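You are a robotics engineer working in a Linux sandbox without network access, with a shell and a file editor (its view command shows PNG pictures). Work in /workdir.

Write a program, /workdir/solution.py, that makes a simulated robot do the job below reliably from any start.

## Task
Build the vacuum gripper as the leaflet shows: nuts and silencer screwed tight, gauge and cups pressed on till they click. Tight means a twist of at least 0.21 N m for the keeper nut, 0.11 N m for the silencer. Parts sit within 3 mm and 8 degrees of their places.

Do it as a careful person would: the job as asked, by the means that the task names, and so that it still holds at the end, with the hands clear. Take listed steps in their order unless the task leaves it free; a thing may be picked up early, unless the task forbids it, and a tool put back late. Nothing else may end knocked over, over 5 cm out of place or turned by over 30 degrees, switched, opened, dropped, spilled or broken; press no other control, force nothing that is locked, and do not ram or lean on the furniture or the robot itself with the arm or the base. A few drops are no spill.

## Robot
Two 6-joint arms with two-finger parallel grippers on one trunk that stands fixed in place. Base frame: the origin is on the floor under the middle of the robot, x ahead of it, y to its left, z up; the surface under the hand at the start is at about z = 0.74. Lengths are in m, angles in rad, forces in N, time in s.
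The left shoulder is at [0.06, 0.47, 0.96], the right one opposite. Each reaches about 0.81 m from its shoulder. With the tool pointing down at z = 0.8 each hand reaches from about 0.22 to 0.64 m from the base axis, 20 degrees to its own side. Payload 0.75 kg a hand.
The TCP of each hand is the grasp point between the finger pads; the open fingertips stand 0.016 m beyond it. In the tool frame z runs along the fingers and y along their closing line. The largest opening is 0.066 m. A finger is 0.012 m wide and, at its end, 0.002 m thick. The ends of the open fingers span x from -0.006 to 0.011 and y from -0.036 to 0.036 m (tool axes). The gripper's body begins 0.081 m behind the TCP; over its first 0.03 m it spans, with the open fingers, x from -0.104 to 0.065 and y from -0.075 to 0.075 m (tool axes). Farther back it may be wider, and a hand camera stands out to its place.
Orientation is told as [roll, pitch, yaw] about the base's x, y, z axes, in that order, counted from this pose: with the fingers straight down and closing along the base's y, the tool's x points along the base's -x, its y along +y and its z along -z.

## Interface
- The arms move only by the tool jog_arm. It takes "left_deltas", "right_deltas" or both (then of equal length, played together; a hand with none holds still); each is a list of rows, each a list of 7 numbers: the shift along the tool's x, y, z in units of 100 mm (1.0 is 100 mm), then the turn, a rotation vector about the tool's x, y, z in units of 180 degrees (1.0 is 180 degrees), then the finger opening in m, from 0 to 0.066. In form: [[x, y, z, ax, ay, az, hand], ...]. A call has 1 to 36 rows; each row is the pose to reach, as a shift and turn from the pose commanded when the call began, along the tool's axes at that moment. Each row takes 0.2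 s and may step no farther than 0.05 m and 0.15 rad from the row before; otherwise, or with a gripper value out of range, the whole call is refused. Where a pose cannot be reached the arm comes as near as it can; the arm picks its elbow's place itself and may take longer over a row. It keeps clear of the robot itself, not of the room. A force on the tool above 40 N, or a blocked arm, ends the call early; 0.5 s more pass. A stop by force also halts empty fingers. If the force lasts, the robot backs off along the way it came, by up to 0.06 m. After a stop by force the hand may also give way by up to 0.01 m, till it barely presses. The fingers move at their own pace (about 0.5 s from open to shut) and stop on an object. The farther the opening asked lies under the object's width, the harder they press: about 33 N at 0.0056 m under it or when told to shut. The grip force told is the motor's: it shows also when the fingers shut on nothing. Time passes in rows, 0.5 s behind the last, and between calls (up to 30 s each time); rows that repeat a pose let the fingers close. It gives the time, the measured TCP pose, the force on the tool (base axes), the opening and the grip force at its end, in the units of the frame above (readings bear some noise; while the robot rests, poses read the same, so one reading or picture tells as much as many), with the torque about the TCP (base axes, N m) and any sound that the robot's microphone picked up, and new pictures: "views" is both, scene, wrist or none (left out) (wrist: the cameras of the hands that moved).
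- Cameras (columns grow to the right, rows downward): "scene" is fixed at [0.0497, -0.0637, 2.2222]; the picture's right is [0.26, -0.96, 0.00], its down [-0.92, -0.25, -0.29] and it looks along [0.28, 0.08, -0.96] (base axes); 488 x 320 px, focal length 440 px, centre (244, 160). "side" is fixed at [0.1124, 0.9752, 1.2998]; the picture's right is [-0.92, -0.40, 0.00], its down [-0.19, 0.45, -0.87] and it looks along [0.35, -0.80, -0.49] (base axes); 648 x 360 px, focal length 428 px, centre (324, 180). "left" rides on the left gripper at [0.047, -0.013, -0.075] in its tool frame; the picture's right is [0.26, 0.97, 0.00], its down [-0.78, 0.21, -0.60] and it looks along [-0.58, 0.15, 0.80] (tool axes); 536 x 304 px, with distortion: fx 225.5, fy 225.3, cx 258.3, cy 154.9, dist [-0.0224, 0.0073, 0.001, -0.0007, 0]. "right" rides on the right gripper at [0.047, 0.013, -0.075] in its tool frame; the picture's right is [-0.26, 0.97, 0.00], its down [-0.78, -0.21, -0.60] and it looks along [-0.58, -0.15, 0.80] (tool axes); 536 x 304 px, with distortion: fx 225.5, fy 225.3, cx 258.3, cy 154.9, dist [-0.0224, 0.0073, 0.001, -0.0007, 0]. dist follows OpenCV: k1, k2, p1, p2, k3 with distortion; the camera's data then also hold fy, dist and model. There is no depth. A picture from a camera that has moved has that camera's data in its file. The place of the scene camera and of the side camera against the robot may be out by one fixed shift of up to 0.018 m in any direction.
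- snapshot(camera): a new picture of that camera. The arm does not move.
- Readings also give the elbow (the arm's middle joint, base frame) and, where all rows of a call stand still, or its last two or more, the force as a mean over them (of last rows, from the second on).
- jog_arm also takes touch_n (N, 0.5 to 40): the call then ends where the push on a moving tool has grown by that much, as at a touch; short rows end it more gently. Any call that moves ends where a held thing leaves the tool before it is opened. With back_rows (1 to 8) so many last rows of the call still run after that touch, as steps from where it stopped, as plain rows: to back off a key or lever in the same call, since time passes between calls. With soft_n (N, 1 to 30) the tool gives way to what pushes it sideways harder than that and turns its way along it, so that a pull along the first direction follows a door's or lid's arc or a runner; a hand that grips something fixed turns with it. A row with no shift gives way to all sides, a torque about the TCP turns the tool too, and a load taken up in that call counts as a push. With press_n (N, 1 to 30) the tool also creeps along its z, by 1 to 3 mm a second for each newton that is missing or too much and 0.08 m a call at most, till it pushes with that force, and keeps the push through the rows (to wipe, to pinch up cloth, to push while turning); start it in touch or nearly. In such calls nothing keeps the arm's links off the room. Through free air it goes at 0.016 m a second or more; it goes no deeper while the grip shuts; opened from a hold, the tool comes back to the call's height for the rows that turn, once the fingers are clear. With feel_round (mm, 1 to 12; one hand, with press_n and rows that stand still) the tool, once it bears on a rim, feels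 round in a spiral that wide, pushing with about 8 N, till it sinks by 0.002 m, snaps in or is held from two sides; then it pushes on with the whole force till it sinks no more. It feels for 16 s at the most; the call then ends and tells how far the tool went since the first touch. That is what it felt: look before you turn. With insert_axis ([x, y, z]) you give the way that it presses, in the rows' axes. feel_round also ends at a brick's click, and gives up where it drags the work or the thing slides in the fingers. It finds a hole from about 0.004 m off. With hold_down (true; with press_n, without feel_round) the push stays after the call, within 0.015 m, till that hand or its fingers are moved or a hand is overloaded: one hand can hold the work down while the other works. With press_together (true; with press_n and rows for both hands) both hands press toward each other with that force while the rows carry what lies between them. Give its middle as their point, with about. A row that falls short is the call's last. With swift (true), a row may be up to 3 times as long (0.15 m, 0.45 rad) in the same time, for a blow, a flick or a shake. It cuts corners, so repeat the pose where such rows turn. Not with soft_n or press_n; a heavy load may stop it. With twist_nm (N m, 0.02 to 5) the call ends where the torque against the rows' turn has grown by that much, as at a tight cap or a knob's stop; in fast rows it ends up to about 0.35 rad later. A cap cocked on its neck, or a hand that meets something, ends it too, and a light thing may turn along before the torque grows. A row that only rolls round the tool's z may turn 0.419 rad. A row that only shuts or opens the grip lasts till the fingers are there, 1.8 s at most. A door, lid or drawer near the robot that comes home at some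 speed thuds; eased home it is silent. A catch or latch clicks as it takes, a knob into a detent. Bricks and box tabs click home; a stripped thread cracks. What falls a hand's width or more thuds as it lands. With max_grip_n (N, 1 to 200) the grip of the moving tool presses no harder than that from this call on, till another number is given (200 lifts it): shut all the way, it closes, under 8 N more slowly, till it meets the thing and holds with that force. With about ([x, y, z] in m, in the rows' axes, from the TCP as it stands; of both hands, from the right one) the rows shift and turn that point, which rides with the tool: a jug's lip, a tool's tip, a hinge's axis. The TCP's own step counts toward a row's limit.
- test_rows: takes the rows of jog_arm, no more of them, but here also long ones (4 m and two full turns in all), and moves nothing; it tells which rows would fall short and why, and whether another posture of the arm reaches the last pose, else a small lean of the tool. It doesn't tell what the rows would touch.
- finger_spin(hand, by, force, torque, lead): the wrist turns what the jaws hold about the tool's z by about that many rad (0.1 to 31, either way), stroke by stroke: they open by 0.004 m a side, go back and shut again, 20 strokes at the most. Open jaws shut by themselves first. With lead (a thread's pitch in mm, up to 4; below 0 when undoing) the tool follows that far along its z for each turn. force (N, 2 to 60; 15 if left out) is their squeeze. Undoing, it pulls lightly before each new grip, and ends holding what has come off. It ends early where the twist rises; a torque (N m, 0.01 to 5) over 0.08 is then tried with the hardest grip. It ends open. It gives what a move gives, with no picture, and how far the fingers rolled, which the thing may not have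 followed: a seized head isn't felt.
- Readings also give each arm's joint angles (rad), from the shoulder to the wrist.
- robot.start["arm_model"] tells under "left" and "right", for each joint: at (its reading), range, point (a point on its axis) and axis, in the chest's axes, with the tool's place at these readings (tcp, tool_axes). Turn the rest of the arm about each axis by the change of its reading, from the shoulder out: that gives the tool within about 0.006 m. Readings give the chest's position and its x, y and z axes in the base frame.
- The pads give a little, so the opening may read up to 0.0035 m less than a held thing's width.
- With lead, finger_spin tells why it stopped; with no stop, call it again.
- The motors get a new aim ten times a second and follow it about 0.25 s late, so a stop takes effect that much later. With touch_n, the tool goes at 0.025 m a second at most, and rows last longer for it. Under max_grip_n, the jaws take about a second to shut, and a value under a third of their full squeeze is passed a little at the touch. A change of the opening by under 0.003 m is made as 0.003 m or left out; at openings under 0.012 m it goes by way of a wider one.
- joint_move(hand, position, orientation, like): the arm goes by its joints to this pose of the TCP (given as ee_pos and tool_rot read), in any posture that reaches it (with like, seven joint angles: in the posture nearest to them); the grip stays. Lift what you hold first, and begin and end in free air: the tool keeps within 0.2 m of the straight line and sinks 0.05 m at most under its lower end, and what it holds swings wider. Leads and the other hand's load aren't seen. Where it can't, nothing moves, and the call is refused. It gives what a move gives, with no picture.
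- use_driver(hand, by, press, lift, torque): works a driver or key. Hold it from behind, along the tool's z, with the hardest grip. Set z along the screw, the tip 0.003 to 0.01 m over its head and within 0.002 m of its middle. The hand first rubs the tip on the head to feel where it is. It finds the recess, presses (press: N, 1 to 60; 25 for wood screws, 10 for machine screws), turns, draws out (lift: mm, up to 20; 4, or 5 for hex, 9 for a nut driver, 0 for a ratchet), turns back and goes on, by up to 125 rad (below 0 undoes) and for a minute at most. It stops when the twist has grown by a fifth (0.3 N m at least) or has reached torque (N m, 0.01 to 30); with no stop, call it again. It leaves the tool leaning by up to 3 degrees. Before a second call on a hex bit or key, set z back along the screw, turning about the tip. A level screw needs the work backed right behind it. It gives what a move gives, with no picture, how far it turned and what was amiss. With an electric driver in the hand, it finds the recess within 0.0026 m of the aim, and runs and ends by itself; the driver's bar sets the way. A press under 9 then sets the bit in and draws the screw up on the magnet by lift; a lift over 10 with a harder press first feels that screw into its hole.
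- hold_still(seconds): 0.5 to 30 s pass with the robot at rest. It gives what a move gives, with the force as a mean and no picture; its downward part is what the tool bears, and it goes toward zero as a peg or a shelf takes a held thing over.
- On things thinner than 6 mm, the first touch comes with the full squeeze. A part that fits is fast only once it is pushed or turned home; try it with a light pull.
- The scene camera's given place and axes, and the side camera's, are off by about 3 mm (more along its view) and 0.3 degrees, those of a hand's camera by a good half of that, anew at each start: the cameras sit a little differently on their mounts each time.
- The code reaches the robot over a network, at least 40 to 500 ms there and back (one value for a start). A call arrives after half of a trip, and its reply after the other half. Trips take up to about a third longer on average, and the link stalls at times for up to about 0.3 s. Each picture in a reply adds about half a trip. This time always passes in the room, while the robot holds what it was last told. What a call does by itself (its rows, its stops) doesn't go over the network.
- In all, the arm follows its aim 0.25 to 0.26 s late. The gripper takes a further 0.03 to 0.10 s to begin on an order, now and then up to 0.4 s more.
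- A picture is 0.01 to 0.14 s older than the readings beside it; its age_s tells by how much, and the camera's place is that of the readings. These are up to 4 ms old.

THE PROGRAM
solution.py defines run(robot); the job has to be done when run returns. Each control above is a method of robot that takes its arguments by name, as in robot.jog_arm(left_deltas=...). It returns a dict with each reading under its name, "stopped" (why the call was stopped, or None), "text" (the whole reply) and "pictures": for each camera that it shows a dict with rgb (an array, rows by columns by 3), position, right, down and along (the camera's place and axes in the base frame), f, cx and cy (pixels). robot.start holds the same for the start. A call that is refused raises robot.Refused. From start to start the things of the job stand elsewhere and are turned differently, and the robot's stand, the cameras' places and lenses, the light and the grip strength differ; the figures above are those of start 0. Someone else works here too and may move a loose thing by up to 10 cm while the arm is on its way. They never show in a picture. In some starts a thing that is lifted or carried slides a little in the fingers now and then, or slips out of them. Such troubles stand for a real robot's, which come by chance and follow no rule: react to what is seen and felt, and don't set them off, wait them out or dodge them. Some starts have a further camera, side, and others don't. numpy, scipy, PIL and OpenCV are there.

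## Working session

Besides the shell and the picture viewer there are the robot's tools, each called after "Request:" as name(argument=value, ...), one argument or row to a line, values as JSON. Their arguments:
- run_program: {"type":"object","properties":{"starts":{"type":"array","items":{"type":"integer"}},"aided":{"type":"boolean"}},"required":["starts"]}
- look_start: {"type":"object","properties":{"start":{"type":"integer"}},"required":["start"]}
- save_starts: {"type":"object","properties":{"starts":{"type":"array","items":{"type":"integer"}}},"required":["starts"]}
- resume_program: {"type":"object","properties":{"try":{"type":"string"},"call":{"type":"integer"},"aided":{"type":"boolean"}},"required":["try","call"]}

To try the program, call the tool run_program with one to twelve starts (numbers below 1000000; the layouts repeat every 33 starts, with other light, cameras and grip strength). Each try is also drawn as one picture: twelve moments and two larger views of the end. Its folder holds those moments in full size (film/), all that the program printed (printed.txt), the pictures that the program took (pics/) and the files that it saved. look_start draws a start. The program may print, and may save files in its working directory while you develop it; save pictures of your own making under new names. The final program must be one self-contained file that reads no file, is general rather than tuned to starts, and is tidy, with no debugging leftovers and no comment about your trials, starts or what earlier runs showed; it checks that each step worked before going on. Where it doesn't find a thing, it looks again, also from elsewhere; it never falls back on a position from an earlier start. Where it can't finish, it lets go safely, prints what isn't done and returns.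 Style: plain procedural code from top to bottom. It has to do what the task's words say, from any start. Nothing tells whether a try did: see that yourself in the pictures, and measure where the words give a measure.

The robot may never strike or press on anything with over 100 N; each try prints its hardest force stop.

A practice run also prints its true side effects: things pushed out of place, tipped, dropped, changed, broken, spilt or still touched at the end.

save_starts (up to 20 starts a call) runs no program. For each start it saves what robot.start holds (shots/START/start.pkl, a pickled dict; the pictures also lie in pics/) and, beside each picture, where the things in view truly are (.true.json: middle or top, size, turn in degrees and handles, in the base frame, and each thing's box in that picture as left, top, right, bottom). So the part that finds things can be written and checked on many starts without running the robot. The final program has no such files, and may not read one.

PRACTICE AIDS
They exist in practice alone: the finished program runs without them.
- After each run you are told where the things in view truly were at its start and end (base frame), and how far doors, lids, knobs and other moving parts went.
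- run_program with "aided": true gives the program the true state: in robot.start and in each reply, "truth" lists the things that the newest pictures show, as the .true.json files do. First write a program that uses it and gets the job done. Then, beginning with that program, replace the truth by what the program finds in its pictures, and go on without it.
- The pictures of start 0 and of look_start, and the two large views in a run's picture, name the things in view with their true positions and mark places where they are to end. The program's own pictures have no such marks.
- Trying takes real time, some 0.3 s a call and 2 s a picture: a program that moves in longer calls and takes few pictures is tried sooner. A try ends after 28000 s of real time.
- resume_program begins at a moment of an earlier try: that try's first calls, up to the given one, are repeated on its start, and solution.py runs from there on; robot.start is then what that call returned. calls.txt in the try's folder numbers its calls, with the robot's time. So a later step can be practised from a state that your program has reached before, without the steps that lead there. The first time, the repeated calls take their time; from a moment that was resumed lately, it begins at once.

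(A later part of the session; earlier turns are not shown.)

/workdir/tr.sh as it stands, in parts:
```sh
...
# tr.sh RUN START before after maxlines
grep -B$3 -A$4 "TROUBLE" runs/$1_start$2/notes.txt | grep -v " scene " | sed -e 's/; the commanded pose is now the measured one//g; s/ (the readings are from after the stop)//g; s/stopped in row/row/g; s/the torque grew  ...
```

```bash
cd /workdir && cat src/i_fit.py
```

```text
# ------------------------------------------------------- pushing and screwing

PUSH = {"loose": 8, "tight": 16, "snap": 24, "thread": 4}
PITCH = {"nut": 0.00125, "silencer": 0.0015}
TWIST = {"nut": 0.3, "silencer": 0.2}
SWAY = 0.0025 * np.array([(1, 0, 0), (-1, 0, 0), (0, 1, 0), (0, -1, 0), (0, 0, 0)])


def offer(arm, local):
    """Looks at the held part and the plate; gives the part's pose, the pose that it is to have, and whether both were seen."""
    view, kind = look(arm), arm["held"]["kind"]
    held = sight_held(view)
    T = inverse(arm["mount"]) @ arm["in hand"]
    found = sight_plate(view, [(shape, T @ place) for shape, place in kind["model"]] + loose_bodies(view))
    show(view, [(kind["model"], T)] + ([(world["built"], found["T"])] if found else []), "offer")  # dev
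    goal, T = held_pose(arm) @ inverse(view["T"] @ T) @ world["plate"] @ local, held_pose(arm)
    if kind["round"]:
        goal = goal @ pose(np.zeros(3), about_z(yaw_of(inverse(goal) @ T)))
    say("offer", fs(found), "miss", mm(goal[:3, 3] - T[:3, 3]), "turn", mm(turn_vector(goal[:3, :3] @ T[:3, :3].T), 0), truth_of(kind["name"], T[:3, 3]))  # dev
    return T, goal, np.array([bool(held), bool(found)])


def line_up(arm, frame):
    """Brings the held part to just above where it enters its seat, frame; gives the tool's pose for the part when home."""
    kind, local = arm["held"]["kind"], inverse(world["plate"]) @ frame
    rise, slack = (0.018, 0.035) if kind["round"] else (0.028, 0.012)
    travel(arm, solve(arm, shifted(frame, (kind["entry"] + rise) * UP) @ inverse(arm["in hand"])))
    sightings = np.zeros(2)
    for k in range(10):
        T, goal, seen = offer(arm, local)
        sightings += seen
        if k > 0 and not sightings.all():
            raise Trouble("the %s is not seen" % ("plate" if sightings[0] else kind["name"]))
        if k > 2 and (T - goal)[2, 3] > kind["entry"] + rise + 0.007:
            raise Trouble("the %s is held up over its place" % kind["name"])
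        if rise < 0.004 and np.linalg.norm((goal - T)[:2, 3]) < 0.0005 + 0.0001 * max(0, k - 4):
            break
        turning = k < 6 and apart(T, goal)[1] > slack * (1 if rise > 0.01 and k < 3 else 2.5)
        rise = max(rise, 0.012) if turning else 0.008 if rise > 0.01 else 0.003
        steer(arm, shifted(goal, (kind["entry"] + rise) * UP) @ inverse(arm["in hand"]), arm["in hand"][:3, 3], 0 if turning else 1)
    return shifted(hand_pose(arm), (goal - held_pose(arm))[:3, 3])


def height_over(arm, home):
    return apply(hand_pose(arm), GRIP)[2] - apply(home, GRIP)[2]


def press(arm, home, force, limit, depth, sways=0):
    """Sinks along the upright line through the tool's pose home, pushing from force up to limit (N) where it is held up,
    till it is depth below home or clicks; then eases off. Up to sways times it sways to all sides, which frees a part jammed askew."""
    trim, height, still, world["heard"] = np.zeros(3), height_over(arm, home), 0, ""
    swayed, off = math.inf, (apply(hand_pose(arm), GRIP) - apply(home, GRIP)) * [1, 1, 0]
    for _ in range(40):
        trim = np.clip(trim - 0.5 * off, -0.003, 0.003)
        T = shifted(home, (height - 0.0015) * UP + trim)
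        if still and sways and (height < swayed - 0.0005 or height > 0.002):
            sways, swayed, still = sways - 1, height, -1
            reply = bear(arm, [shifted(T, d) for d in np.repeat(SWAY, 2, 0)], 0.85 * force)
            say("sway")  # dev
        else:
            reply = bear(arm, [T], force)
        sunk, height = height - height_over(arm, home), height_over(arm, home)
        off = (apply(hand_pose(arm), GRIP) - apply(home, GRIP)) * [1, 1, 0]
        say("press %.1f h" % force, mm(height), "d", change(shifted(home, height * UP), hand_pose(arm)), *forces(arm))  # dev
        still = still + 1 if sunk < 0.0004 and force >= limit else 0
        if reply["stopped"] or height < -depth or still > 1 or clicked() or np.linalg.norm(off) > (0.005 if force > 9 else 0.008):
            break
        force = min(limit, force + float(np.clip(2.5 - 1000 * sunk, -1, 2.5)) + 0.1 * force * (sunk < 0.0004))
    if not reply["stopped"] and limit > 5:
        bear(arm, [shifted(home, height * UP)] * 2, -1)


def clicked():
    return "snap" in world["heard"] or "click" in world["heard"]


def push_in(arm, home):
    """Pushes the held part as far home as the grip allows, or to where its thread begins; gives whether it went in."""
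    part, foot = arm["held"], arm["in hand"][:3, 3]
    joint, entry = part["kind"]["joint"], part["kind"]["entry"]
    last = {"loose": 0.002, "thread": 0.009}.get(joint, entry - 0.003)
    for height in (max(entry - 0.007, last), last):
        if height_over(arm, home) > height + 0.002:
            slide(arm, (height - height_over(arm, home)) * UP, foot, 0.02, rest=1, free=False)
            say("entered", mm(height), mm(height_over(arm, home)), *forces(arm))  # dev
            if joint in ("loose", "thread") and height_over(arm, home) > height + 0.004:
                break
    press(arm, home, 3.0, PUSH[joint], {"tight": -0.001, "loose": 0.0}.get(joint, 0.002))
    part["fast"] = clicked()
    return part["fast"] or height_over(arm, home) < last + 0.001 * (joint == "loose")


def push_top(arm, part, local):
    """From just above a part that stands in its seat, pushes it home with the shut fingertips on its top."""
    kind, seat = part["kind"], world["plate"] @ local
    tip = np.array([0.0025 - 0.006 * np.clip(hand_pose(arm)[2, 0] / 0.15, -1, 1), 0, 0.016])
    set_grip(arm, 0)
    slide(arm, apply(part["T"], (kind["height"] + 0.002) * UP) - apply(hand_pose(arm), tip), tip, rest=1)
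    home = shifted(hand_pose(arm), apply(seat, kind["height"] * UP) - apply(hand_pose(arm), tip))
    press(arm, home, 4.0, {"loose": 10, "tight": 27, "snap": 31}[kind["joint"]], 0.007, 4)
    part["fast"] = clicked() or abs(height_over(arm, home)) < 0.0035
    say("TOP", mm(height_over(arm, home)), clicked())  # dev
    part["T"] = shifted(seat, max(0.0, height_over(arm, home)) * UP)
    anchor(arm)
    slide(arm, 0.015 * UP, GRIP, 0.06)
    set_grip(arm, kind["width"] + 0.02)
    sight_seated(arm, part, local)


def swing(arm, T, axis, angle, sink=0.0, pace=0.135, **options):
    """Turns the tool from T about the upright through axis while it sinks."""
    n = int(abs(angle) / pace) + 2
    steps = np.minimum(np.minimum(np.arange(n) + 0.6, n - np.arange(n) - 0.4), 1)
    path = [solve(arm, nudged(T, s * np.array([0, 0, -sink, 0, 0, angle]), axis)) for s in np.cumsum(steps) / steps.sum()]
    return follow(arm, [q for q in path if q is not None] or [arm["q"] + arm["offsets"]], **options)


def start_thread(arm, home, seat):
    """Gives the held part a first turn on its thread; gives whether it then withstands a light pull."""
    kind = arm["held"]["kind"]
    arc = arc_of(arm, kind, seat, arm["in hand"], blocks())[0]
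    swing(arm, shifted(home, height_over(arm, home) * UP), (home @ arm["in hand"])[:3, 3], -arc, pace=0.1, free=False, push=4, twist_nm=TWIST[kind["name"]])
    T = hand_pose(arm)
    bear(arm, [shifted(T, 0.006 * UP)] * 3, 0)
    say("PULL", mm(height_over(arm, T)), "from", mm(height_over(arm, home) - height_over(arm, T)), "arc %.1f" % arc, *forces(arm))  # dev
    return height_over(arm, T) < 0.0025


def seat_held(arm, seat):
    """Brings the held part into its seat and lets it go there."""
    part = arm["held"]
    kind, local = part["kind"], inverse(world["plate"]) @ seat
    for attempt in range(3):
        seat = world["plate"] @ local
        put = seat_stances(arm, kind, seat, [(0.0, arm["in hand"])], blocks()).get(0)
        if not put:
            raise Trouble("the %s cannot be seated as it lies in the hand" % kind["name"])
        home = line_up(arm, put[1])
        went_in, height = push_in(arm, home), height_over(arm, home)
        if went_in and (kind["joint"] != "thread" or start_thread(arm, home, seat) or attempt == 2):
            break
        say("NOT IN")  # dev
        slide(arm, (kind["entry"] + 0.012 - height_over(arm, home)) * UP, GRIP, 0.04)
    else:
        raise Trouble("the %s does not go into its place" % kind["name"])
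    let_go(arm, shifted(world["plate"] @ local, max(0.0, height) * UP), 0.008)
    if sight_seated(arm, part, local) and kind["joint"] in ("tight", "snap") and on_seat(part, seat) and not part["fast"]:
        push_top(arm, part, local)


def sight_seated(arm, part, local):
    """Looks at a part just let go on its seat, from elsewhere too if need be; gives whether the hand is still above it."""
    view = look(arm)
    sight_plate(view, loose_bodies(view))
    found = sight_part(view, part, [part["T"], world["plate"] @ local], 0.001)
    if found:
        part.update(T=found["place"], seen=True)
    else:
        inspect(part)
    say("SEATED", part["kind"]["name"], part["T"] is not None and mm((inverse(world["plate"]) @ part["T"] - local)[:3, 3]), truth_of(part["kind"]["name"], (world["plate"] @ local)[:3, 3]))  # dev
    return bool(found)


def on_seat(part, seat):
    """Whether a part stands over its seat, no higher than where it enters."""
    if part["T"] is None or not upright(part["T"]):
        return False
    x, y, z = apply(inverse(seat), part["T"][:3, 3])
    square = part["kind"]["round"] or abs(math.sin(yaw_of(part["T"]) - yaw_of(seat))) < 0.05
    return square and math.hypot(x, y) < 0.003 and -0.004 < z < part["kind"]["entry"] + 0.003


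def is_home(part, seat, slack):
    return on_seat(part, seat) and part["T"][2, 3] < seat[2, 3] + slack and (part["kind"]["joint"] == "loose" or part["fast"])


def push_again(part, seat):
    """Comes back to a part that stands too high in its seat, and pushes on its top."""
    kind, local, rows = part["kind"], inverse(world["plate"]) @ seat, blocks(part)
    grips = [(lean ** 2, grip_at([0, 0, kind["height"] + 0.01], lean)) for lean in LEANS]
    gets = [stances(arm, kind, seat, grips, -kind["width"], rows) for arm in world["arms"]]
    plan = cheapest(best_carry(arm, grips, get, get) for arm, get in zip(world["arms"], gets))
    if plan:
        approach(plan["arm"], part, pose(part["T"][:3, 3], plan["from"][:3, :3]), plan["grip"] @ at_mm(0, 0, -12))
        push_top(plan["arm"], part, local)


def screw_tight(part, seat):
    """Turns a part on its thread, stroke by stroke, till it stops two strokes in a row; gives whether it is down and tight."""
    kind, rows = part["kind"], blocks(part)
    pitch, twist = PITCH[kind["name"]] / (2 * math.pi), TWIST[kind["name"]]
    options = [(*arc_of(arm, kind, seat, grip, rows), cost + 0.5 * parked(arm), arm, grip) for arm in world["arms"] for cost, grip in grips_of(kind)]
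    arc, frame, _, arm, grip = max(options, key=lambda option: option[0] - option[2] if option[0] else -math.inf)
    if not arc:
        return False
    say("SCREW", arm["name"], "arc %.2f" % arc, "lean %.0f" % math.degrees(math.acos(min(1, -grip[2, 2]))))  # dev
    approach(arm, part, pose(part["T"][:3, 3], frame[:3, :3]), grip)
    tool_at = lambda angle: pose(part["T"][:3, 3], about_z(-angle) @ frame[:3, :3]) @ inverse(grip)
    easiest = min(np.arange(0, max(arc - 0.5, 0.01), 0.1), key=lambda angle: strain(arm, tool_at(angle + 0.25)))
    first, begin, total, looked, seated, stops = part["T"][2, 3], 0.0, 0.0, 0.0, 0.0, 0
    while total < 50:
        start, arm["grip"] = hand_pose(arm), 0.0
        stroke, pace = (min(arc, 0.5), 0.05) if stops else (arc, 0.135)
        reply = swing(arm, start, part["T"][:3, 3], -stroke, pitch * stroke, pace, free=False, push=2, wait=1 + stops, twist_nm=twist)
        turned = (yaw_of(start) - yaw_of(hand_pose(arm)) + 0.5) % (2 * math.pi) - 0.5
        gripped = abs(arm["opening"] - kind["width"]) < 0.005
        say("turned %.2f of %.2f total %.1f" % (turned, stroke, total + turned), *forces(arm))  # dev
        stops = stops + 1 if "torque" in (reply["stopped"] or "") else 0
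        total += max(turned, 0.4)
        part["T"][2, 3] = max(seat[2, 3], part["T"][2, 3] - pitch * turned)
        arm["grip"] = kind["width"] + 0.016
        if reply["stopped"]:
            set_grip(arm, arm["grip"])
            anchor(arm)
            slide(arm, apply(part["T"], [0, 0, kind["hold"]]) - apply(hand_pose(arm), GRIP), GRIP, rest=1)
        end, begin = begin + turned, easiest if stops else 0.0
        swing(arm, tool_at(end), part["T"][:3, 3], end - begin, wait=1)
        if total > looked + 3 or stops or not gripped:
            found = sight_part(look(arm), part, [part["T"]], 0.001)
            if found:
                part["T"][:3, 3] += 0.6 * (found["place"] - part["T"])[:3, 3]
                seated += (total - looked) * (part["T"][2, 3] < seat[2, 3] + 0.0007)
            elif not gripped:
                give_up_place(part)
                raise Trouble("the %s came off" % kind["name"])
            looked = total
            say("  at", mm((part["T"] - seat)[:3, 3]), "seated %.1f" % seated, truth_of(kind["name"], seat[:3, 3]))  # dev
        down = part["T"][2, 3] < seat[2, 3] + 0.0022
        if (stops > 1 and down) or stops > 3 or seated > 14 or (total > 16 and not down and part["T"][2, 3] > first - 0.0012):
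            break
        miss = apply(part["T"], [0, 0, kind["hold"]]) - apply(hand_pose(arm), GRIP)
        if np.linalg.norm(miss) > (0.0015 if stops else 0.003):
            slide(arm, miss, GRIP, rest=1)
    slide(arm, 0.03 * UP, GRIP, 0.06)
    return down and (stops > 1 or seated > 14)
```

```bash
cd /workdir && cat src/h_handle.py src/j_job.py
```

```text
# --------------------------------------------------------- taking and placing

def sight_held(view):
    """Fits the held part to the picture, first as it was gripped and then as if it had slid, and notes how it lies."""
    arm = view["arm"]
    back, kind = inverse(arm["mount"]), arm["held"]["kind"]
    T, fits = back @ arm["in hand"], []
    for shift, angle, tries in ((0.0007, 0.005, 0), (0.0025, 0.06, 3), (0.005, 0.15, 4)):
        if len(fits) < 2 or max(f["match"] if f else 0 for f in fits) < 0.45:
            spread = spread_in(back[:3, :3], [shift, 0.0008, shift], [0.004, angle, 0.004])
            spread[:3] += np.cross(spread[3:].T, T[:3, 3] - apply(back, GRIP)).T
            fits.append(fit(view, kind["model"], T, spread, (), tries))
    found = max(zip(fits, (0, 0.12, 0.15)), key=lambda f: f[0]["match"] - f[1] if f[0] else 0)[0]
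    say("  held", *["%s |" % fs(f) for f in fits], "SLID" * (found is not fits[0]), found and change(arm["in hand"], arm["mount"] @ found["T"]))  # dev
    if found and found["match"] > 0.42:
        arm["in hand"] = arm["mount"] @ found["T"]
        return found
    return None


def held_pose(arm):
    return hand_pose(arm) @ arm["in hand"]


def steer(arm, T, tip, slack):
    """Brings the tool's point tip to its place under T, and turns the tool only where it is off by more than slack."""
    here = hand_pose(arm)
    if apart(here, T)[1] > slack and solve(arm, T) is not None:
        return move(arm, [solve(arm, T)], 0.06)
    return slide(arm, apply(T, tip) - apply(here, tip), tip, rest=1)


def approach(arm, part, frame, grip, shut=False):
    """Brings the hand to a part by sight, open round it unless shut."""
    kind, back = part["kind"], inverse(grip)
    make_way(arm)
    part["T"], arm["grip"] = frame, 0.0 if shut else min(OPEN, span(kind, grip) + 0.02)
    travel(arm, raised(arm, frame @ back, (frame @ back)[2, 3] + 0.045))
    rise, doubt = 0.045, 0.005
    for _ in range(7):
        view = look(arm)
        found = sight_part(view, part, [part["T"]], doubt)
        if found:
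            part.update(T=found["place"], seen=True)
        elif rise:
            recognise(view, part, part["T"][:3, 3], 0.03) or give_up_place(part)
            raise Trouble("the %s is not as it was seen" % kind["name"])
        goal, doubt = part["T"] @ back, 0.001
        moved = apart(goal, frame @ back)[0]
        if moved > 0.03 or (moved > 0.012 and stance_cost(arm, goal, hand_skin(arm["grip"]), blocks(part), 0.03) == math.inf):
            raise Trouble("the %s has moved" % kind["name"])
        miss, askew = apply(goal, GRIP) - apply(hand_pose(arm), GRIP), apart(hand_pose(arm), goal)[1]
        say("approach", kind["name"], "miss", mm(miss), "turn", mm(askew, 0), "off", mm((part["T"] - frame)[:3, 3]))  # dev
        if np.linalg.norm(miss) < 0.0013:
            break
        if rise < 0.04 or askew < 0.05:
            rise = 0.018 if rise > 0.04 else 0.0
        steer(arm, shifted(goal, rise * UP), GRIP, 0.05 if rise > 0.04 else 1)


def close_on(arm, part):
    """Shuts the fingers, which square the part between them."""
    kind, lies = part["kind"], inverse(hand_pose(arm)) @ part["T"]
    set_grip(arm, 0)
    if arm["opening"] > span(kind, lies) + 0.001:
        set_grip(arm, 0, 3)
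    say("closed", mm(arm["opening"]))  # dev
    if not -0.004 < arm["opening"] - span(kind, lies) < 0.002:
        part["seen"] = False
        if arm["opening"] > 0.01:
            world["felt wrong"].append((kind, middle_of(part)))
            give_up_place(part)
        raise Trouble("the fingers did not close on the %s" % kind["name"])
    lies, axis = inverse(hand_pose(arm)) @ part["T"], 2 * by_its_ends(lies)
    R, pinch = turn(np.cross(lies[:3, axis], [0, np.sign(lies[1, axis]), 0])) @ lies[:3, :3], apply(inverse(lies), GRIP)
    pinch[axis] = kind["height"] / 2 if axis else 0.0
    arm["in hand"] = pose(GRIP - R @ pinch, R)
    arm["held"], arm["hold"] = part, arm["opening"]
    part.update(T=None, fast=False)
    world["handled"].add(kind["name"])


def take(carry):
    """Grips a loose part as planned and lifts it."""
    arm, part = carry["arm"], carry["part"]
    approach(arm, part, carry["from"], carry["grip"])
    close_on(arm, part)
    slide(arm, 0.03 * UP, GRIP, 0.06)
    sight_held(look(arm))


def tow(carry):
    """Hooks the shut fingers into a bar's hole and draws it over the table."""
    arm, part = carry["arm"], carry["part"]
    approach(arm, part, carry["from"], carry["grip"], True)
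    part.update(T=towed(part["T"], carry["tow"])[-1], seen=False)
    slide(arm, carry["tow"], GRIP, 0.04, rest=1)
    say("TOWED", mm(hand_pose(arm)[:3, 3]), *forces(arm))  # dev
    slide(arm, -0.003 * unit(carry["tow"]), GRIP, rest=1)
    slide(arm, 0.04 * UP, GRIP, 0.06)
    inspect(part)


def let_go(arm, T, margin):
    """Opens the hand on the part at T and rises from it."""
    part, arm["held"] = arm["held"], None
    part.update(T=T, seen=False)
    set_grip(arm, arm["opening"] + margin + 0.001)
    anchor(arm)
    slide(arm, 0.03 * UP, GRIP, 0.06)


def set_down(arm, frame):
    """Puts the held part on the table, as frame has it."""
    part = arm["held"]
    corners = part["kind"]["corners"]
    above = frame @ inverse(arm["in hand"])
    travel(arm, raised(arm, above, above[2, 3] + 0.02))
    sight_held(look(arm))
    if apart(held_pose(arm), frame)[1] > 0.06:
        steer(arm, shifted(frame, 0.02 * UP) @ inverse(arm["in hand"]), GRIP, 0)
    for clear, speed, free in ((0.004, 0.03, True), (-0.003, 0.015, False)):
        lowest = min(apply(held_pose(arm), corners)[:, 2].min(), apply(hand_pose(arm), hand_skin(arm["opening"]))[:, 2].min() + 0.002)
        slide(arm, free * (frame - held_pose(arm))[:3, 3] * [1, 1, 0] + (TABLE + clear - lowest) * UP, GRIP, speed, rest=1, free=free)
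    say("set down", mm(held_pose(arm)[:3, 3]), mm(held_pose(arm)[:3, 2], 0), *forces(arm))  # dev
    T = shifted(frame, (held_pose(arm) - frame)[:3, 3] * [1, 1, 0])
    let_go(arm, T, 0.012)
    view = look(arm)
    found = sight_part(view, part, [T], 0.003)
    if found:
        part.update(T=found["place"], seen=True)
    elif not recognise(view, part, T[:3, 3], 0.08):
        give_up_place(part)


def put_away(arm):
    """Sets the held part down at the best free place, as near to upright as the hand can turn it."""
    part, grips = arm["held"], [(0.0, arm["in hand"])]
    kind, rows = part["kind"], blocks()
    for rests in (kind["rests"][:1], kind["rests"][1:]):
        spots = [spot @ rest for spot in free_spots(part, [arm], 8) for rest in rests]
        puts = [put for spot in spots for put in stances(arm, kind, spot, grips, 0.012, rows).values()]
        if puts:
            return set_down(arm, min(puts, key=lambda put: put[0] + 3 * np.linalg.norm((put[1] - hand_pose(arm))[:2, 3]))[1])
    T = held_pose(arm)
    spot = min(free_spots(part, [arm], 8), key=lambda spot: np.linalg.norm((spot - T)[:2, 3]))
    R = about_z(bearing(arm, spot[:3, 3]) - bearing(arm, T[:3, 3])) @ T[:3, :3]
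    return set_down(arm, pose(spot[:3, 3] - UP * (kind["corners"] @ R[2]).min(), R))


def recover():
    """Frees the hands after a trouble."""
    for arm in world["arms"]:
        part, arm["held"] = arm["held"], None
        if part and set_grip(arm, 0, 3) and arm["opening"] > 0.004:
            arm["held"], arm["hold"] = part, arm["opening"]
            put_away(arm)
        elif part:
            part.update(T=None, seen=False, hint=held_pose(arm)[:3, 3])
            say("DROPPED", mm(part["hint"]))  # dev
        elif arm["grip"] == 0:
            set_grip(arm, arm["opening"] + 0.014)
        if not parked(arm) and hand_pose(arm)[2, 3] < TRAVEL:
            slide(arm, 0.03 * UP, GRIP, 0.06, free=False)
            anchor(arm)
# ------------------------------------------------------------------- the job

PLATE_VIEWS = [(-0.02, 0.03, 0.19, 0.0, 0.0), (0.0, 0.08, 0.09, 0.1, 0.9), (0.0, -0.03, 0.09, 0.3, -0.3), (-0.01, 0.09, 0.07, -0.1, -0.7)]


def learn(arm):
    """Looks at the plate from several sides, which tells how far the arm's readings are off; gives whether they agreed."""
    make_way(arm)
    for height in (0.0, 0.04, -0.02):
        seen, skin, rows = 0, hand_skin(OPEN), blocks()
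        for x, y, z, lean, twist in PLATE_VIEWS:
            point = world["plate"][:3, 3] + [x, y * arm["side"], max(0.07, z + height)]
            inward = unit((arm["shoulder"] - point) * [1, 1, 0])
            poses = (pose(point + back * inward, hand_axes(bearing(arm, point) + twist * arm["side"], tilt))
                     for back in np.arange(0, 0.3, 0.02) for tilt in np.arange(lean, 0.46, 0.05))
            T = next((T for T in poses if stance_cost(arm, T, skin, rows, 0.03) < 1.8), None)
            if T is not None:
                travel(arm, solve(arm, T))
                found = sight_plate(look(arm), tries=6)
                seen += bool(found)
                say("learn", arm["name"], fs(found), mm(arm["offsets"], 0), mm(world["plate"][:3, 3]))  # dev
        arm["learnt"] = seen > 2
        if arm["learnt"]:
            return True
        world["sightings"] = [sighting for sighting in world["sightings"] if sighting[0] is not arm]
        calibrate()
    return False


def get_ready(robot):
    """Finds the table and the plate, and sets both arms and the scene camera true by the plate."""
    world.update(robot=robot, arms=[make_arm(name, robot.start) for name in ("left", "right")], heard="", built=list(PLATE),
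                 sightings=[], errors=np.zeros(len(DOUBT)), doubt=np.diag(DOUBT ** 2), empty=[], handled=set(), leeway=0.0, shift=np.zeros(3),
                 parts=[{"kind": kind, "T": None, "seen": False, "fast": False, "built": False} for kind in KINDS.values() for _ in range(kind["count"])])
    for arm in world["arms"]:
        move(arm, [raised(arm, hand_pose(arm), 0.97), PARK])
    for _ in range(3):
        view = take_picture("scene")
        find_table(view)
        plate = find_plate(view)
        if plate is not None:
            break
    else:
        raise Trouble("the plate is not found")
    view["T"] = shifted(view["T"], (PLATE_TOP - plate[2, 3]) * UP)
    world["plate"] = world["plate guess"] = pose([*plate[:2, 3], PLATE_TOP], plate[:3, :3])
    survey_scene(view)
    if not all(learn(arm) for arm in world["arms"]):
        raise Trouble("a hand's camera does not find the plate")
    world["shift"] = (world["plate"] - plate)[:3, 3]
    say("shift", mm(world["shift"]))  # dev


def next_carry(kind, seat):
    """What to carry next toward this seat: a part that lies on the plate comes first; fallen ones and those hard to reach come last."""
    loose = [part for part in loose_parts(kind) if part["T"] is not None]
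    in_the_way = [part for part in loose if floor_under(middle_of(part)) > TABLE][:1]
    loose = in_the_way or loose
    standing = [part for part in loose if upright(part["T"])]
    carry = None if in_the_way else plan_ahead()
    if carry is None and standing:
        carry = plan_part(standing, seat)
    for part in loose:
        if carry is None and not part["seen"] and not upright(part["T"]):
            inspect(part)
            return next_carry(kind, seat)
        if carry is None:
            carry = plan_righting(part) if not upright(part["T"]) else plan_nearer(part) if kind["round"] else plan_towing(part)
    return carry or next(filter(None, map(plan_clearing, loose)), None)


def work_on(kind, local, record):
    """Does the next thing needed for a seat on the plate; gives the part once it is home there."""
    seat = world["plate"] @ local
    part = next((part for part in loose_parts(kind) if on_seat(part, seat)), None)
    if part and not part["seen"]:
        inspect(part)
    elif part and kind["joint"] != "thread" and is_home(part, seat, 0.0029 if record["pushes"] else 0.002):
        return part
    elif part and record["pushes"] < 2:
        if kind["joint"] != "thread":
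            push_again(part, seat)
        elif screw_tight(part, seat):
            return part
        record["pushes"] += 1
    else:
        carry, record["pushes"] = next_carry(kind, seat), 0
        if carry is None:
            world["leeway"] = 0.002 * min(record["misses"], 3)
            record["misses"] += 1
            for part in loose_parts(kind):
                if part["T"] is not None and not part["seen"]:
                    inspect(part)
            raise Trouble("no %s is found that can be taken" % kind["name"])
        say("PLAN", kind["name"], mm(local[:2, 3], 0), carry["arm"]["name"], carry.get("final", "tow"), round(carry["cost"], 2), "lean", round(math.degrees(math.acos(min(1, -carry["grip"][2, 2])))), "from", mm(carry["from"][:3, 3], 0), "to", mm(carry["to"][:3, 3], 0))  # dev
        if "tow" in carry:
            tow(carry)
        elif carry["final"]:
            take(carry)
            seat_held(carry["arm"], seat)
        else:
            take(carry)
            set_down(carry["arm"], carry["to"])
    return None


def fill_seat(kind, local, look_round):
    """Fits a part of this kind at its place on the plate, with fresh starts after troubles; gives whether it is home."""
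    record = {"pushes": 0, "misses": 0}
    world["empty"], world["felt wrong"], world["leeway"] = [], [], 0.0
    for _ in range(24):
        try:
            if look_round:
                recover()
                survey(kind)
            part, look_round = work_on(kind, local, record), any(part["T"] is None for part in loose_parts(kind))
            if part:
                part.update(T=world["plate"] @ local, built=True)
                world["built"] += [(shape, local @ place) for shape, place in kind["model"]]
                say("BUILT", kind["name"], mm(local[:2, 3], 0))  # dev
                return True
        except (Trouble, world["robot"].Refused) as trouble:
            print("Trying again: %s." % trouble)
            say("TROUBLE", trouble)  # dev
            look_round = True
        if record["misses"] > 4:
            break
    return False


def clear_hands():
    for _ in range(3):
        try:
            recover()
            return make_way()
        except (Trouble, world["robot"].Refused) as trouble:
            print("While clearing the hands: %s." % trouble)


def run(robot):
    left = [(KINDS[name], x, y, k == 0) for name, places in STEPS for k, (x, y) in enumerate(places)]
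    try:
        get_ready(robot)
    except (Trouble, robot.Refused) as trouble:
        print("Cannot begin: %s." % trouble)
    else:
        while left and fill_seat(left[0][0], at_mm(*left[0][1:3], left[0][0]["seat"]), left[0][3]):
            left.pop(0)
    if "furniture" in world:
        clear_hands()
    print("Not fitted: %s." % ", ".join(step[0]["name"] for step in left) if left else "The vacuum gripper is built.")
```

```bash
cd /workdir && cat src/d_motion.py; for s in 178 179 180 181 186 187 188 190 199 202 206 207; do echo == $s; grep -A1 "PULL" runs/027_start$s/notes.txt | grep -v "^--" | cut -c1-130 | grep -E "PULL|NOT IN"; done
```

```text
# ------------------------------------------------------------------- moving

def note_reply(reply):
    for arm in world["arms"]:
        arm["q"] = np.array(reply[arm["name"] + "_joint angles"])[JOINTS]
        arm["opening"] = reply[arm["name"] + "_opening"]
    world["reply"] = reply
    world["heard"] += str(reply.get("heard", ""))
    return reply


def take_picture(camera):
    reply = world["robot"].snapshot(camera=camera)
    world["heard"] += str(reply.get("heard", ""))
    return make_view(camera, reply["pictures"][camera])


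def send(arm, commands, **options):
    """Commands the joints through these angles, one row each or more where a step is too long."""
    poses, last = [], arm["command"]
    for command in commands:
        shift, angle = apart(forward(arm, last), forward(arm, command))
        n = int(max(shift / 0.046, angle / 0.148)) + 1
        poses += [last + (command - last) * (k + 1) / n for k in range(n)]
        last = command
    for first in range(0, len(poses), 36):
        origin = inverse(forward(arm, arm["command"]))
        steps = [origin @ forward(arm, q) for q in poses[first:first + 36]]
        rows = [[*map(float, 10 * D[:3, 3]), *map(float, turn_vector(D[:3, :3]) / math.pi), arm["grip"]] for D in steps]
        reply = note_reply(world["robot"].jog_arm(**{arm["name"] + "_deltas": rows}, **options))
        arm["command"] = poses[first:first + 36][-1]
        if reply["stopped"]:
            say("STOP", reply["stopped"])  # dev
            arm["way"] = np.zeros(6)
            anchor(arm)
        if arm["held"] and (arm["opening"] < arm["hold"] - 0.004 or "left the tool" in (reply["stopped"] or "")):
            raise Trouble("the %s slipped" % arm["held"]["kind"]["name"])
        if reply["stopped"]:
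            break
    return reply


def anchor(arm):
    """Sets the command held for the arm by its readings; the hand must be free."""
    arm["command"] = arm["q"] - lag(arm["q"], arm["way"])


def send_freely(arm, commands):
    """Sends commands on which the hand is to meet nothing, and goes on where it was stopped by an open finger coming off a part."""
    way, reply = arm["way"], send(arm, commands)
    if "left the tool" in (reply["stopped"] or ""):
        arm["way"] = way
        reply = send(arm, commands[np.linalg.norm(np.array(commands) - arm["command"], axis=1).argmin():])
    anchor(arm)
    if reply["stopped"]:
        raise Trouble("the %s arm met something" % arm["name"])
    return reply


def follow(arm, path, free=True, wait=0, push=0.0, **options):
    """After wait rows, takes the true joint angles along the path, leading each joint by its friction and bearing down by push (N)."""
    commands, mark = [arm["command"]] * wait, arm["q"]
    for q in np.array(path) - arm["offsets"]:
        moving = abs(q - mark) > 0.0012
        arm["way"] = np.where(moving, np.sign(q - mark), arm["way"])
        mark = np.where(moving, q, mark)
        commands.append(mark - lag(q, arm["way"]) - push * jacobian(arm, q)[2] / STIFFNESS)
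    return send_freely(arm, commands) if free else send(arm, commands, **options)


def paced(arm, corners, speed):
    """Rows along a line of joint angles at speed (m/s), easing in and out."""
    fine = np.vstack([np.linspace(a, b, 12)[1:] for a, b in zip(corners, corners[1:])])
    fine = np.vstack([corners[0], fine])
    poses = [forward(arm, q) for q in fine]
    steps = [max(d / (0.2 * speed), a / min(0.12, 0.8 * speed)) for d, a in map(apart, poses, poses[1:])]
    along = np.concatenate([[0], np.cumsum(steps) + 1e-9 * np.arange(1, len(fine))])
    n = math.ceil(along[-1] + 1)
    pace = np.minimum(np.minimum(np.arange(n) + 1, n - np.arange(n) - 0.4) / 2, 1)
    marks = np.cumsum(pace) / pace.sum() * along[-1]
    return np.column_stack([np.interp(marks, along, column) for column in fine.T])


def move(arm, corners, speed=0.18):
    return follow(arm, paced(arm, [arm["q"] + arm["offsets"], *corners], speed))


def slide(arm, shift, tip, speed=0.03, rest=0, free=True):
    """Shifts the point tip of the tool with no commanded turn, allowing for the play that friction gives each joint."""
    q, command, way = arm["q"] + arm["offsets"], arm["command"], arm["way"]
    origin, aim, play = apply(forward(arm, q), tip), forward(arm, command), 0.9 * friction(q)
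    n = int(np.linalg.norm(shift) / (0.2 * speed)) + 1
    sent, commands = np.zeros(3), []
    for k in range(n):
        goal, best = origin + np.asarray(shift) * (k + 1) / n, None
        for _ in range(25):
            trial = solve(arm, shifted(aim, sent))
            if trial is None:
                break
            change = trial - command + sag(trial) - sag(command)
            taken = np.clip(way + change / play, -1, 1)
            moved = q + change - (taken - way) * play
            miss = goal - apply(forward(arm, moved), tip)
            if best is None or np.linalg.norm(miss) < best[0]:
                best = np.linalg.norm(miss), sent, trial, taken, moved
            if best[0] < 0.00005:
                break
            sent = sent + 0.7 * miss
        if best:
            _, sent, command, way, q = best
        commands.append(command)
    arm["way"] = way
    return (send_freely if free else send)(arm, commands + commands[-1:] * rest)


def bear(arm, poses, force):
    """Commands the tool through these poses with a downward push of force (N) on top."""
    commands, last = [], arm["q"] + arm["offsets"]
    for T in poses:
        q = solve(arm, T)
        if q is not None:
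            arm["way"], last = np.where(abs(q - last) > 1e-9, np.clip((q - last) / 0.001, -1, 1), arm["way"]), q
            commands.append(q - arm["offsets"] - lag(q, arm["way"]) - force * jacobian(arm, q, apply(T, GRIP))[2] / STIFFNESS)
    return send(arm, commands or [arm["command"]])


def set_grip(arm, opening, rows=1):
    arm["grip"] = float(np.clip(opening, 0, OPEN))
    return send(arm, [arm["command"]] * rows)
== 178
 824/1482 #615 PULL 1.5 from 6.5 arc 1.0 F [-3.0, -8.0, -14.0] M [0.14, -0.39, 0.06] op 28.2 
1037/2210 #693 PULL 0.7 from 6.5 arc 1.4 F [-0.0, -6.0, -18.0] M [0.11, -0.1, -0.03] op 28.2 
1301/3067 #804 PULL 1.8 from 3.1 arc 1.4 F [-10.0, 8.0, -12.0] M [-0.4, -0.13, 0.14] op 31.9 
== 179
 764/1405 #571 PULL -0.4 from 6.3 arc 1.4 F [18.0, 20.0, -9.0] M [-0.16, -0.09, -0.1] op 28.9 
1016/2414 #671 PULL 0.6 from 4.8 arc 2.4 F [13.0, 18.0, -6.0] M [-0.09, -0.16, -0.12] op 28.9 
1364/3478 #829 PULL -1.2 from 4.3 arc 3.8 F [16.0, 13.0, -9.0] M [-0.03, -0.05, -0.06] op 31.9 
== 180
 733/1235 #535 PULL -0.3 from 6.7 arc 0.7 F [9.0, 9.0, -12.0] M [-0.14, 0.09, -0.05] op 28.5 
 972/2217 #637 PULL -0.4 from 5.7 arc 1.7 F [4.0, 4.0, -12.0] M [0.17, -0.33, 0.0] op 28.1 
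1292/3236 #775 PULL -0.1 from 5.1 arc 3.8 F [-3.0, -3.0, -17.0] M [0.2, -0.37, -0.01] op 31.4 
== 181
 864/1583 #584 PULL 4.5 from 4.9 arc 2.6 F [-7.0, 4.0, -17.0] M [-0.06, -0.05, -0.04] op 28.2 
 864/1583 #584 NOT IN
1391/2861 #781 PULL 0.6 from 5.6 arc 3.8 F [3.0, -3.0, -22.0] M [-0.03, -0.14, -0.02] op 28.2 
1680/3651 #912 PULL 2.3 from 3.6 arc 1.0 F [-2.0, 0.0, -14.0] M [-0.42, -0.07, 0.06] op 31.9 
== 186
 732/1308 #514 PULL 2.7 from 5.3 arc 2.4 F [-11.0, 9.0, -16.0] M [0.05, 0.03, -0.05] op 28.8 
 732/1308 #514 NOT IN
== 187
 703/1351 #544 PULL 2.6 from 5.1 arc 2.8 F [-8.0, -10.0, -15.0] M [-0.01, -0.12, -0.04] op 28.8 
 703/1351 #544 NOT IN
== 188
 733/1378 #577 PULL 1.4 from 5.8 arc 2.4 F [2.0, 2.0, -16.0] M [0.06, -0.36, 0.02] op 28.3 
 929/2189 #649 PULL 1.0 from 4.5 arc 3.8 F [5.0, 3.0, -11.0] M [0.34, -0.51, -0.01] op 28.3 
1176/3013 #765 PULL 0.1 from 6.0 arc 1.6 F [5.0, 5.0, -15.0] M [0.0, -0.46, -0.3] op 31.8 
== 190
 763/1277 #520 PULL 0.2 from 6.0 arc 1.4 F [21.0, 22.0, -9.0] M [-0.04, -0.19, -0.08] op 28.8 
1015/2296 #625 PULL 0.8 from 6.0 arc 2.1 F [2.0, -0.0, -14.0] M [0.3, -0.33, -0.02] op 28.1 
1353/3431 #772 PULL 1.5 from 4.0 arc 3.8 F [-9.0, -5.0, -16.0] M [-0.06, 0.06, 0.03] op 31.5 
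== 199
 749/1266 #534 PULL 3.5 from 4.7 arc 3.8 F [-10.0, 6.0, -17.0] M [-0.3, -0.48, 0.01] op 28.7 
 749/1266 #534 NOT IN
== 202
 750/1248 #559 PULL 4.0 from 6.0 arc 1.4 F [-0.0, 0.0, -4.0] M [0.12, -0.1, 0.05] op 28.2 
 750/1248 #559 NOT IN
 769/1346 #574 PULL 1.4 from 6.0 arc 1.0 F [0.0, -1.0, -14.0] M [0.22, -0.51, 0.06] op 28.2 
1036/2455 #692 PULL 0.8 from 4.4 arc 1.7 F [-6.0, -9.0, -20.0] M [0.45, -0.42, -0.04] op 28.2 
1352/3516 #832 PULL 1.7 from 3.7 arc 3.8 F [-0.0, 0.0, -14.0] M [0.61, -0.55, -0.06] op 31.6 
== 206
 755/1393 #560 PULL -0.9 from 6.1 arc 2.4 F [6.0, -7.0, -14.0] M [-0.21, -0.11, 0.06] op 28.1 
 981/2227 #644 PULL -0.0 from 7.9 arc 0.7 F [7.0, 10.0, -9.0] M [-0.21, -0.05, -0.11] op 28.6 
1242/3086 #758 PULL -1.4 from 5.2 arc 0.7 F [5.0, -6.0, -8.0] M [-0.24, -0.11, 0.07] op 32.4 
== 207
 839/1445 #552 PULL 1.1 from 4.8 arc 3.8 F [4.0, -1.0, -14.0] M [-0.27, -0.29, -0.01] op 28.6 
1096/2206 #652 PULL 0.0 from 5.8 arc 3.8 F [6.0, -3.0, -17.0] M [-0.36, -0.25, 0.01] op 28.4 
1383/3044 #782 PULL 4.2 from 6.0 arc 2.1 F [-5.0, 5.0, -13.0] M [-0.32, -0.12, 0.03] op 31.4 
1383/3044 #782 NOT IN
1759/3891 #990 PULL 3.2 from 3.8 arc 3.8 F [-4.0, 5.0, -15.0] M [-0.3, -0.32, -0.03] op 32.8 
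1759/3891 #990 NOT IN
```

```bash
cd /workdir && for s in 181 186 187 199 202 207; do echo == $s; grep -B3 -A7 "NOT IN" runs/027_start$s/notes.txt | grep -v " scene " | sed -e 's/; the commanded pose is now the measured one//g; s/ (the readings are from after the stop)//g' | cut -c1-190 | head -24; done
```

```text
== 181
 853/1490 #581 press 4.0 h 5.1 d [0.1 1.2 -0][4 5 2] F [2.0, -3.0, 12.0] M [0.18, 0.39, -0.03] op 28.2 
 854/1498 #582 press 4.0 h 5.5 d [-0.2 0.4 0][3 0 -1] F [-4.0, 3.0, 9.0] M [-0.09, 0.13, -0.02] op 28.2 
 864/1583 #584 PULL 4.5 from 4.9 arc 2.6 F [-7.0, 4.0, -17.0] M [-0.06, -0.05, -0.04] op 28.2 
 864/1583 #584 NOT IN
 867/1611 #586 STOP stopped in row 4 (left hand): the held thing left the tool
 867/1611 #586 TROUBLE the nut slipped
 868/1613 #587 DROPPED [522.9 102.5 855.1]
== 186
 722/1225 #511 press 4.0 h 6.2 d [0.2 -0 0][1 -1 -1] F [5.0, -5.0, 17.0] M [0.23, 0.33, -0.01] op 28.8 
 722/1233 #512 press 4.0 h 6.2 d [0.2 -0 0][1 -1 -1] F [-9.0, 10.0, 11.0] M [-0.04, -0.02, -0.1] op 28.8 
 732/1308 #514 PULL 2.7 from 5.3 arc 2.4 F [-11.0, 9.0, -16.0] M [0.05, 0.03, -0.05] op 28.8 
 732/1308 #514 NOT IN
 734/1333 #516 STOP stopped in row 4 (left hand): the held thing left the tool
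 734/1333 #516 TROUBLE the nut slipped
 736/1335 #517 DROPPED [478.1 50.4 858.6]
== 187
 592/940 #457 press 5.5 h 16.1 d [-1.2 1.2 0][4 -4 -7] F [-4.0, -2.0, 6.0] M [0.03, -0.14, -0.2] op 35.2 
 592/945 #458 press 8.0 h 16.2 d [-1.2 0.8 0][6 -0 -5] F [-4.0, -3.0, 8.0] M [0.12, -0.32, -0.19] op 35.2 
 593/949 #459 press 8.0 h 16.9 d [-0.4 0.4 0][8 1 -7] F [-8.0, -4.0, 8.0] M [0.09, -0.3, -0.21] op 35.2 
 594/953 #460 NOT IN
 597/967 #463   held m0.32 n44 s2 | m0.71 n99 s9 | SLID [1.5 -0.5 -1.1][-2 172 -2]
 597/967 #463 offer m0.61 n54 s0 miss [-0.5 2.3 -62.8] turn [168 -9 -3] TRUE [476 -51] foot 837.0 tilt 10 yaw -90.0
 600/977 #465   held m0.30 n41 s0 | m0.71 n98 s1 | SLID [-2.1 -0 1.3][-2 -42 0]
 600/978 #465 offer m0.62 n53 s1 miss [0.6 -2.1 -57.3] turn [-33 -5 -0] TRUE [475 -49] foot 844.0 tilt 3 yaw -90.0
 602/982 #467   held m0.73 n102 s0 | m0.73 n102 s0 |  [-0.1 0 -0.1][-1 -1 -0]
 602/983 #467 offer m0.65 n55 s1 miss [0.2 0 -65.6] turn [-5 2 0] TRUE [475 -51] foot 855.0 tilt 1 yaw -90.0
 604/990 #469   held m0.30 n42 s1 | m0.79 n110 s4 | SLID [-1 0 0.3][-2 -112 -2]
--
 693/1245 #541 press 4.0 h 5.9 d [-0.4 0.3 0][2 0 0] F [4.0, 3.0, 13.0] M [-0.4, 0.17, -0.01] op 28.8 
 693/1254 #542 press 4.0 h 5.6 d [-0.4 -0.2 -0][-2 2 1] F [-16.0, -14.0, 6.0] M [0.31, -0.18, -0.07] op 28.8 
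 703/1351 #544 PULL 2.6 from 5.1 arc 2.8 F [-8.0, -10.0, -15.0] M [-0.01, -0.12, -0.04] op 28.8 
 703/1351 #544 NOT IN
 706/1385 #546 STOP stopped in row 4 (right hand): the held thing left the tool
 706/1385 #546 TROUBLE the nut slipped
 708/1386 #547 DROPPED [470.5 -52.9 854.7]
== 199
 737/1187 #530 press 4.0 h 6.2 d [-0.2 0.9 0][1 -2 1] F [13.0, -7.0, 4.0] M [0.06, 0.45, -0.04] op 28.7 
 738/1194 #531 press 4.0 h 6.2 d [0 0.8 0][3 1 4] F [-14.0, 11.0, 7.0] M [-0.04, -0.32, 0.01] op 28.4 
 749/1266 #534 PULL 3.5 from 4.7 arc 3.8 F [-10.0, 6.0, -17.0] M [-0.3, -0.48, 0.01] op 28.7 
 749/1266 #534 NOT IN
 756/1329 #536 STOP stopped in row 26 (left hand): the held thing left the tool
 756/1329 #536 TROUBLE the nut slipped
 758/1332 #537 DROPPED [527.7 152.8 856.8]
== 202
 745/1207 #556 press 4.0 h 8.2 d [0.4 0 0][0 0 0] F [14.0, 11.0, 2.0] M [-0.07, 0.16, 0.1] op 28.2 
 746/1212 #557 press 4.0 h 8.7 d [-0.6 0.7 0][-1 -0 1] F [14.0, 11.0, 1.0] M [-0.06, 0.16, 0.11] op 28.2 
 750/1248 #559 PULL 4.0 from 6.0 arc 1.4 F [-0.0, 0.0, -4.0] M [0.12, -0.1, 0.05] op 28.2 
 750/1248 #559 NOT IN
 756/1258 #562   held m0.51 n58 s0 | m0.74 n80 s2 | SLID [-2 -0.1 2][0 -83 -0]
 756/1259 #562 offer m0.71 n120 s5 miss [-4.1 1.3 -28.6] turn [-89 10 -0] TRUE [529 -3] foot 827.0 tilt 5 yaw -18.0
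 758/1262 #564   held m0.75 n81 s0 | m0.76 n82 s0 |  [-0 0.1 -0][0 -1 -0]
 758/1263 #564 offer m0.66 n131 s2 miss [1.6 -1.2 -23.9] turn [-1 -4 0] TRUE [524 0] foot 824.0 tilt 0 yaw -17.0
 760/1267 #566   held m0.75 n81 s0 | m0.75 n81 s0 |  [0 0.1 -0.1][-0 -0 0]
 760/1267 #566 offer m0.65 n128 s2 miss [-0.3 -1.1 -16.6] turn [1 -5 -0] TRUE [526 0] foot 817.0 tilt 1 yaw -17.0
 761/1273 #568   held m0.71 n76 s0 | m0.71 n77 s0 |  [-0.1 -0.1 0.1][0 -0 -0]
== 207
1375/2992 #779 press 4.0 h 6.1 d [0.4 0.2 -0][-3 -2 -1] F [-9.0, 9.0, 8.0] M [-0.14, -0.15, 0.01] op 31.2 
1376/2999 #780 press 4.0 h 6.1 d [0 0.5 -0][-2 -0 -1] F [-9.0, 7.0, 8.0] M [-0.17, -0.13, -0.01] op 31.2 
1383/3044 #782 PULL 4.2 from 6.0 arc 2.1 F [-5.0, 5.0, -13.0] M [-0.32, -0.12, 0.03] op 31.4 
1383/3044 #782 NOT IN
1387/3065 #784 STOP stopped in row 7 (left hand): the force on the tool passed its limit at 40 N
1387/3065 #784 TROUBLE the left arm met something
1390/3079 #786 STOP stopped in row 5 (left hand): the force on the tool passed its limit at 40 N
1390/3079 #786 TROUBLE the left arm met something
1393/3092 #788 STOP stopped in row 5 (left hand): the force on the tool passed its limit at 40 N
1393/3092 #788 TROUBLE the left arm met something
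1396/3105 #790 STOP stopped in row 4 (left hand): the force on the tool passed its limit at 40 N
--
1580/3427 #882 press 4.0 h 12.9 d [1.2 -0.7 -0][-1 -5 2] F [-11.0, 10.0, 3.0] M [-0.07, 0.05, -0.05] op 31.6 
1581/3435 #883 press 4.0 h 13.2 d [1.2 -0.7 -0][0 -3 2] F [-3.0, 5.0, 4.0] M [-0.09, -0.22, -0.04] op 31.2 
1582/3442 #884 press 4.0 h 14.1 d [0.9 -0.9 -0][-7 -8 2] F [4.0, -2.0, -4.0] M [0.05, 0.06, 0.0] op 31.2 
1582/3442 #884 NOT IN
1585/3455 #887   held m0.70 n62 s3 | m0.78 n67 s5 |  [-0.1 1.3 0.1][-2 1 0]
1585/3455 #887 offer m0.51 n173 s14 miss [2.7 -0.8 -20.2] turn [-10 -14 0] 
1588/3470 #889   held m0.72 n63 s0 | m0.79 n68 s2 |  [0.1 0.1 0][-2 1 0]
1588/3471 #889   plate m0.48 n171 s10
1588/3472 #889 offer m0.73 n259 s8 miss [1.6 -1.8 -33.5] turn [-35 -24 1] 
1592/3478 #891   held m0.71 n63 s0 | m0.81 n68 s2 |  [0 0.1 -0.1][-1 2 0]
1592/3479 #891 offer m0.52 n160 s9 miss [-1.4 2.2 -28.5] turn [-8 -18 0] 
--
```

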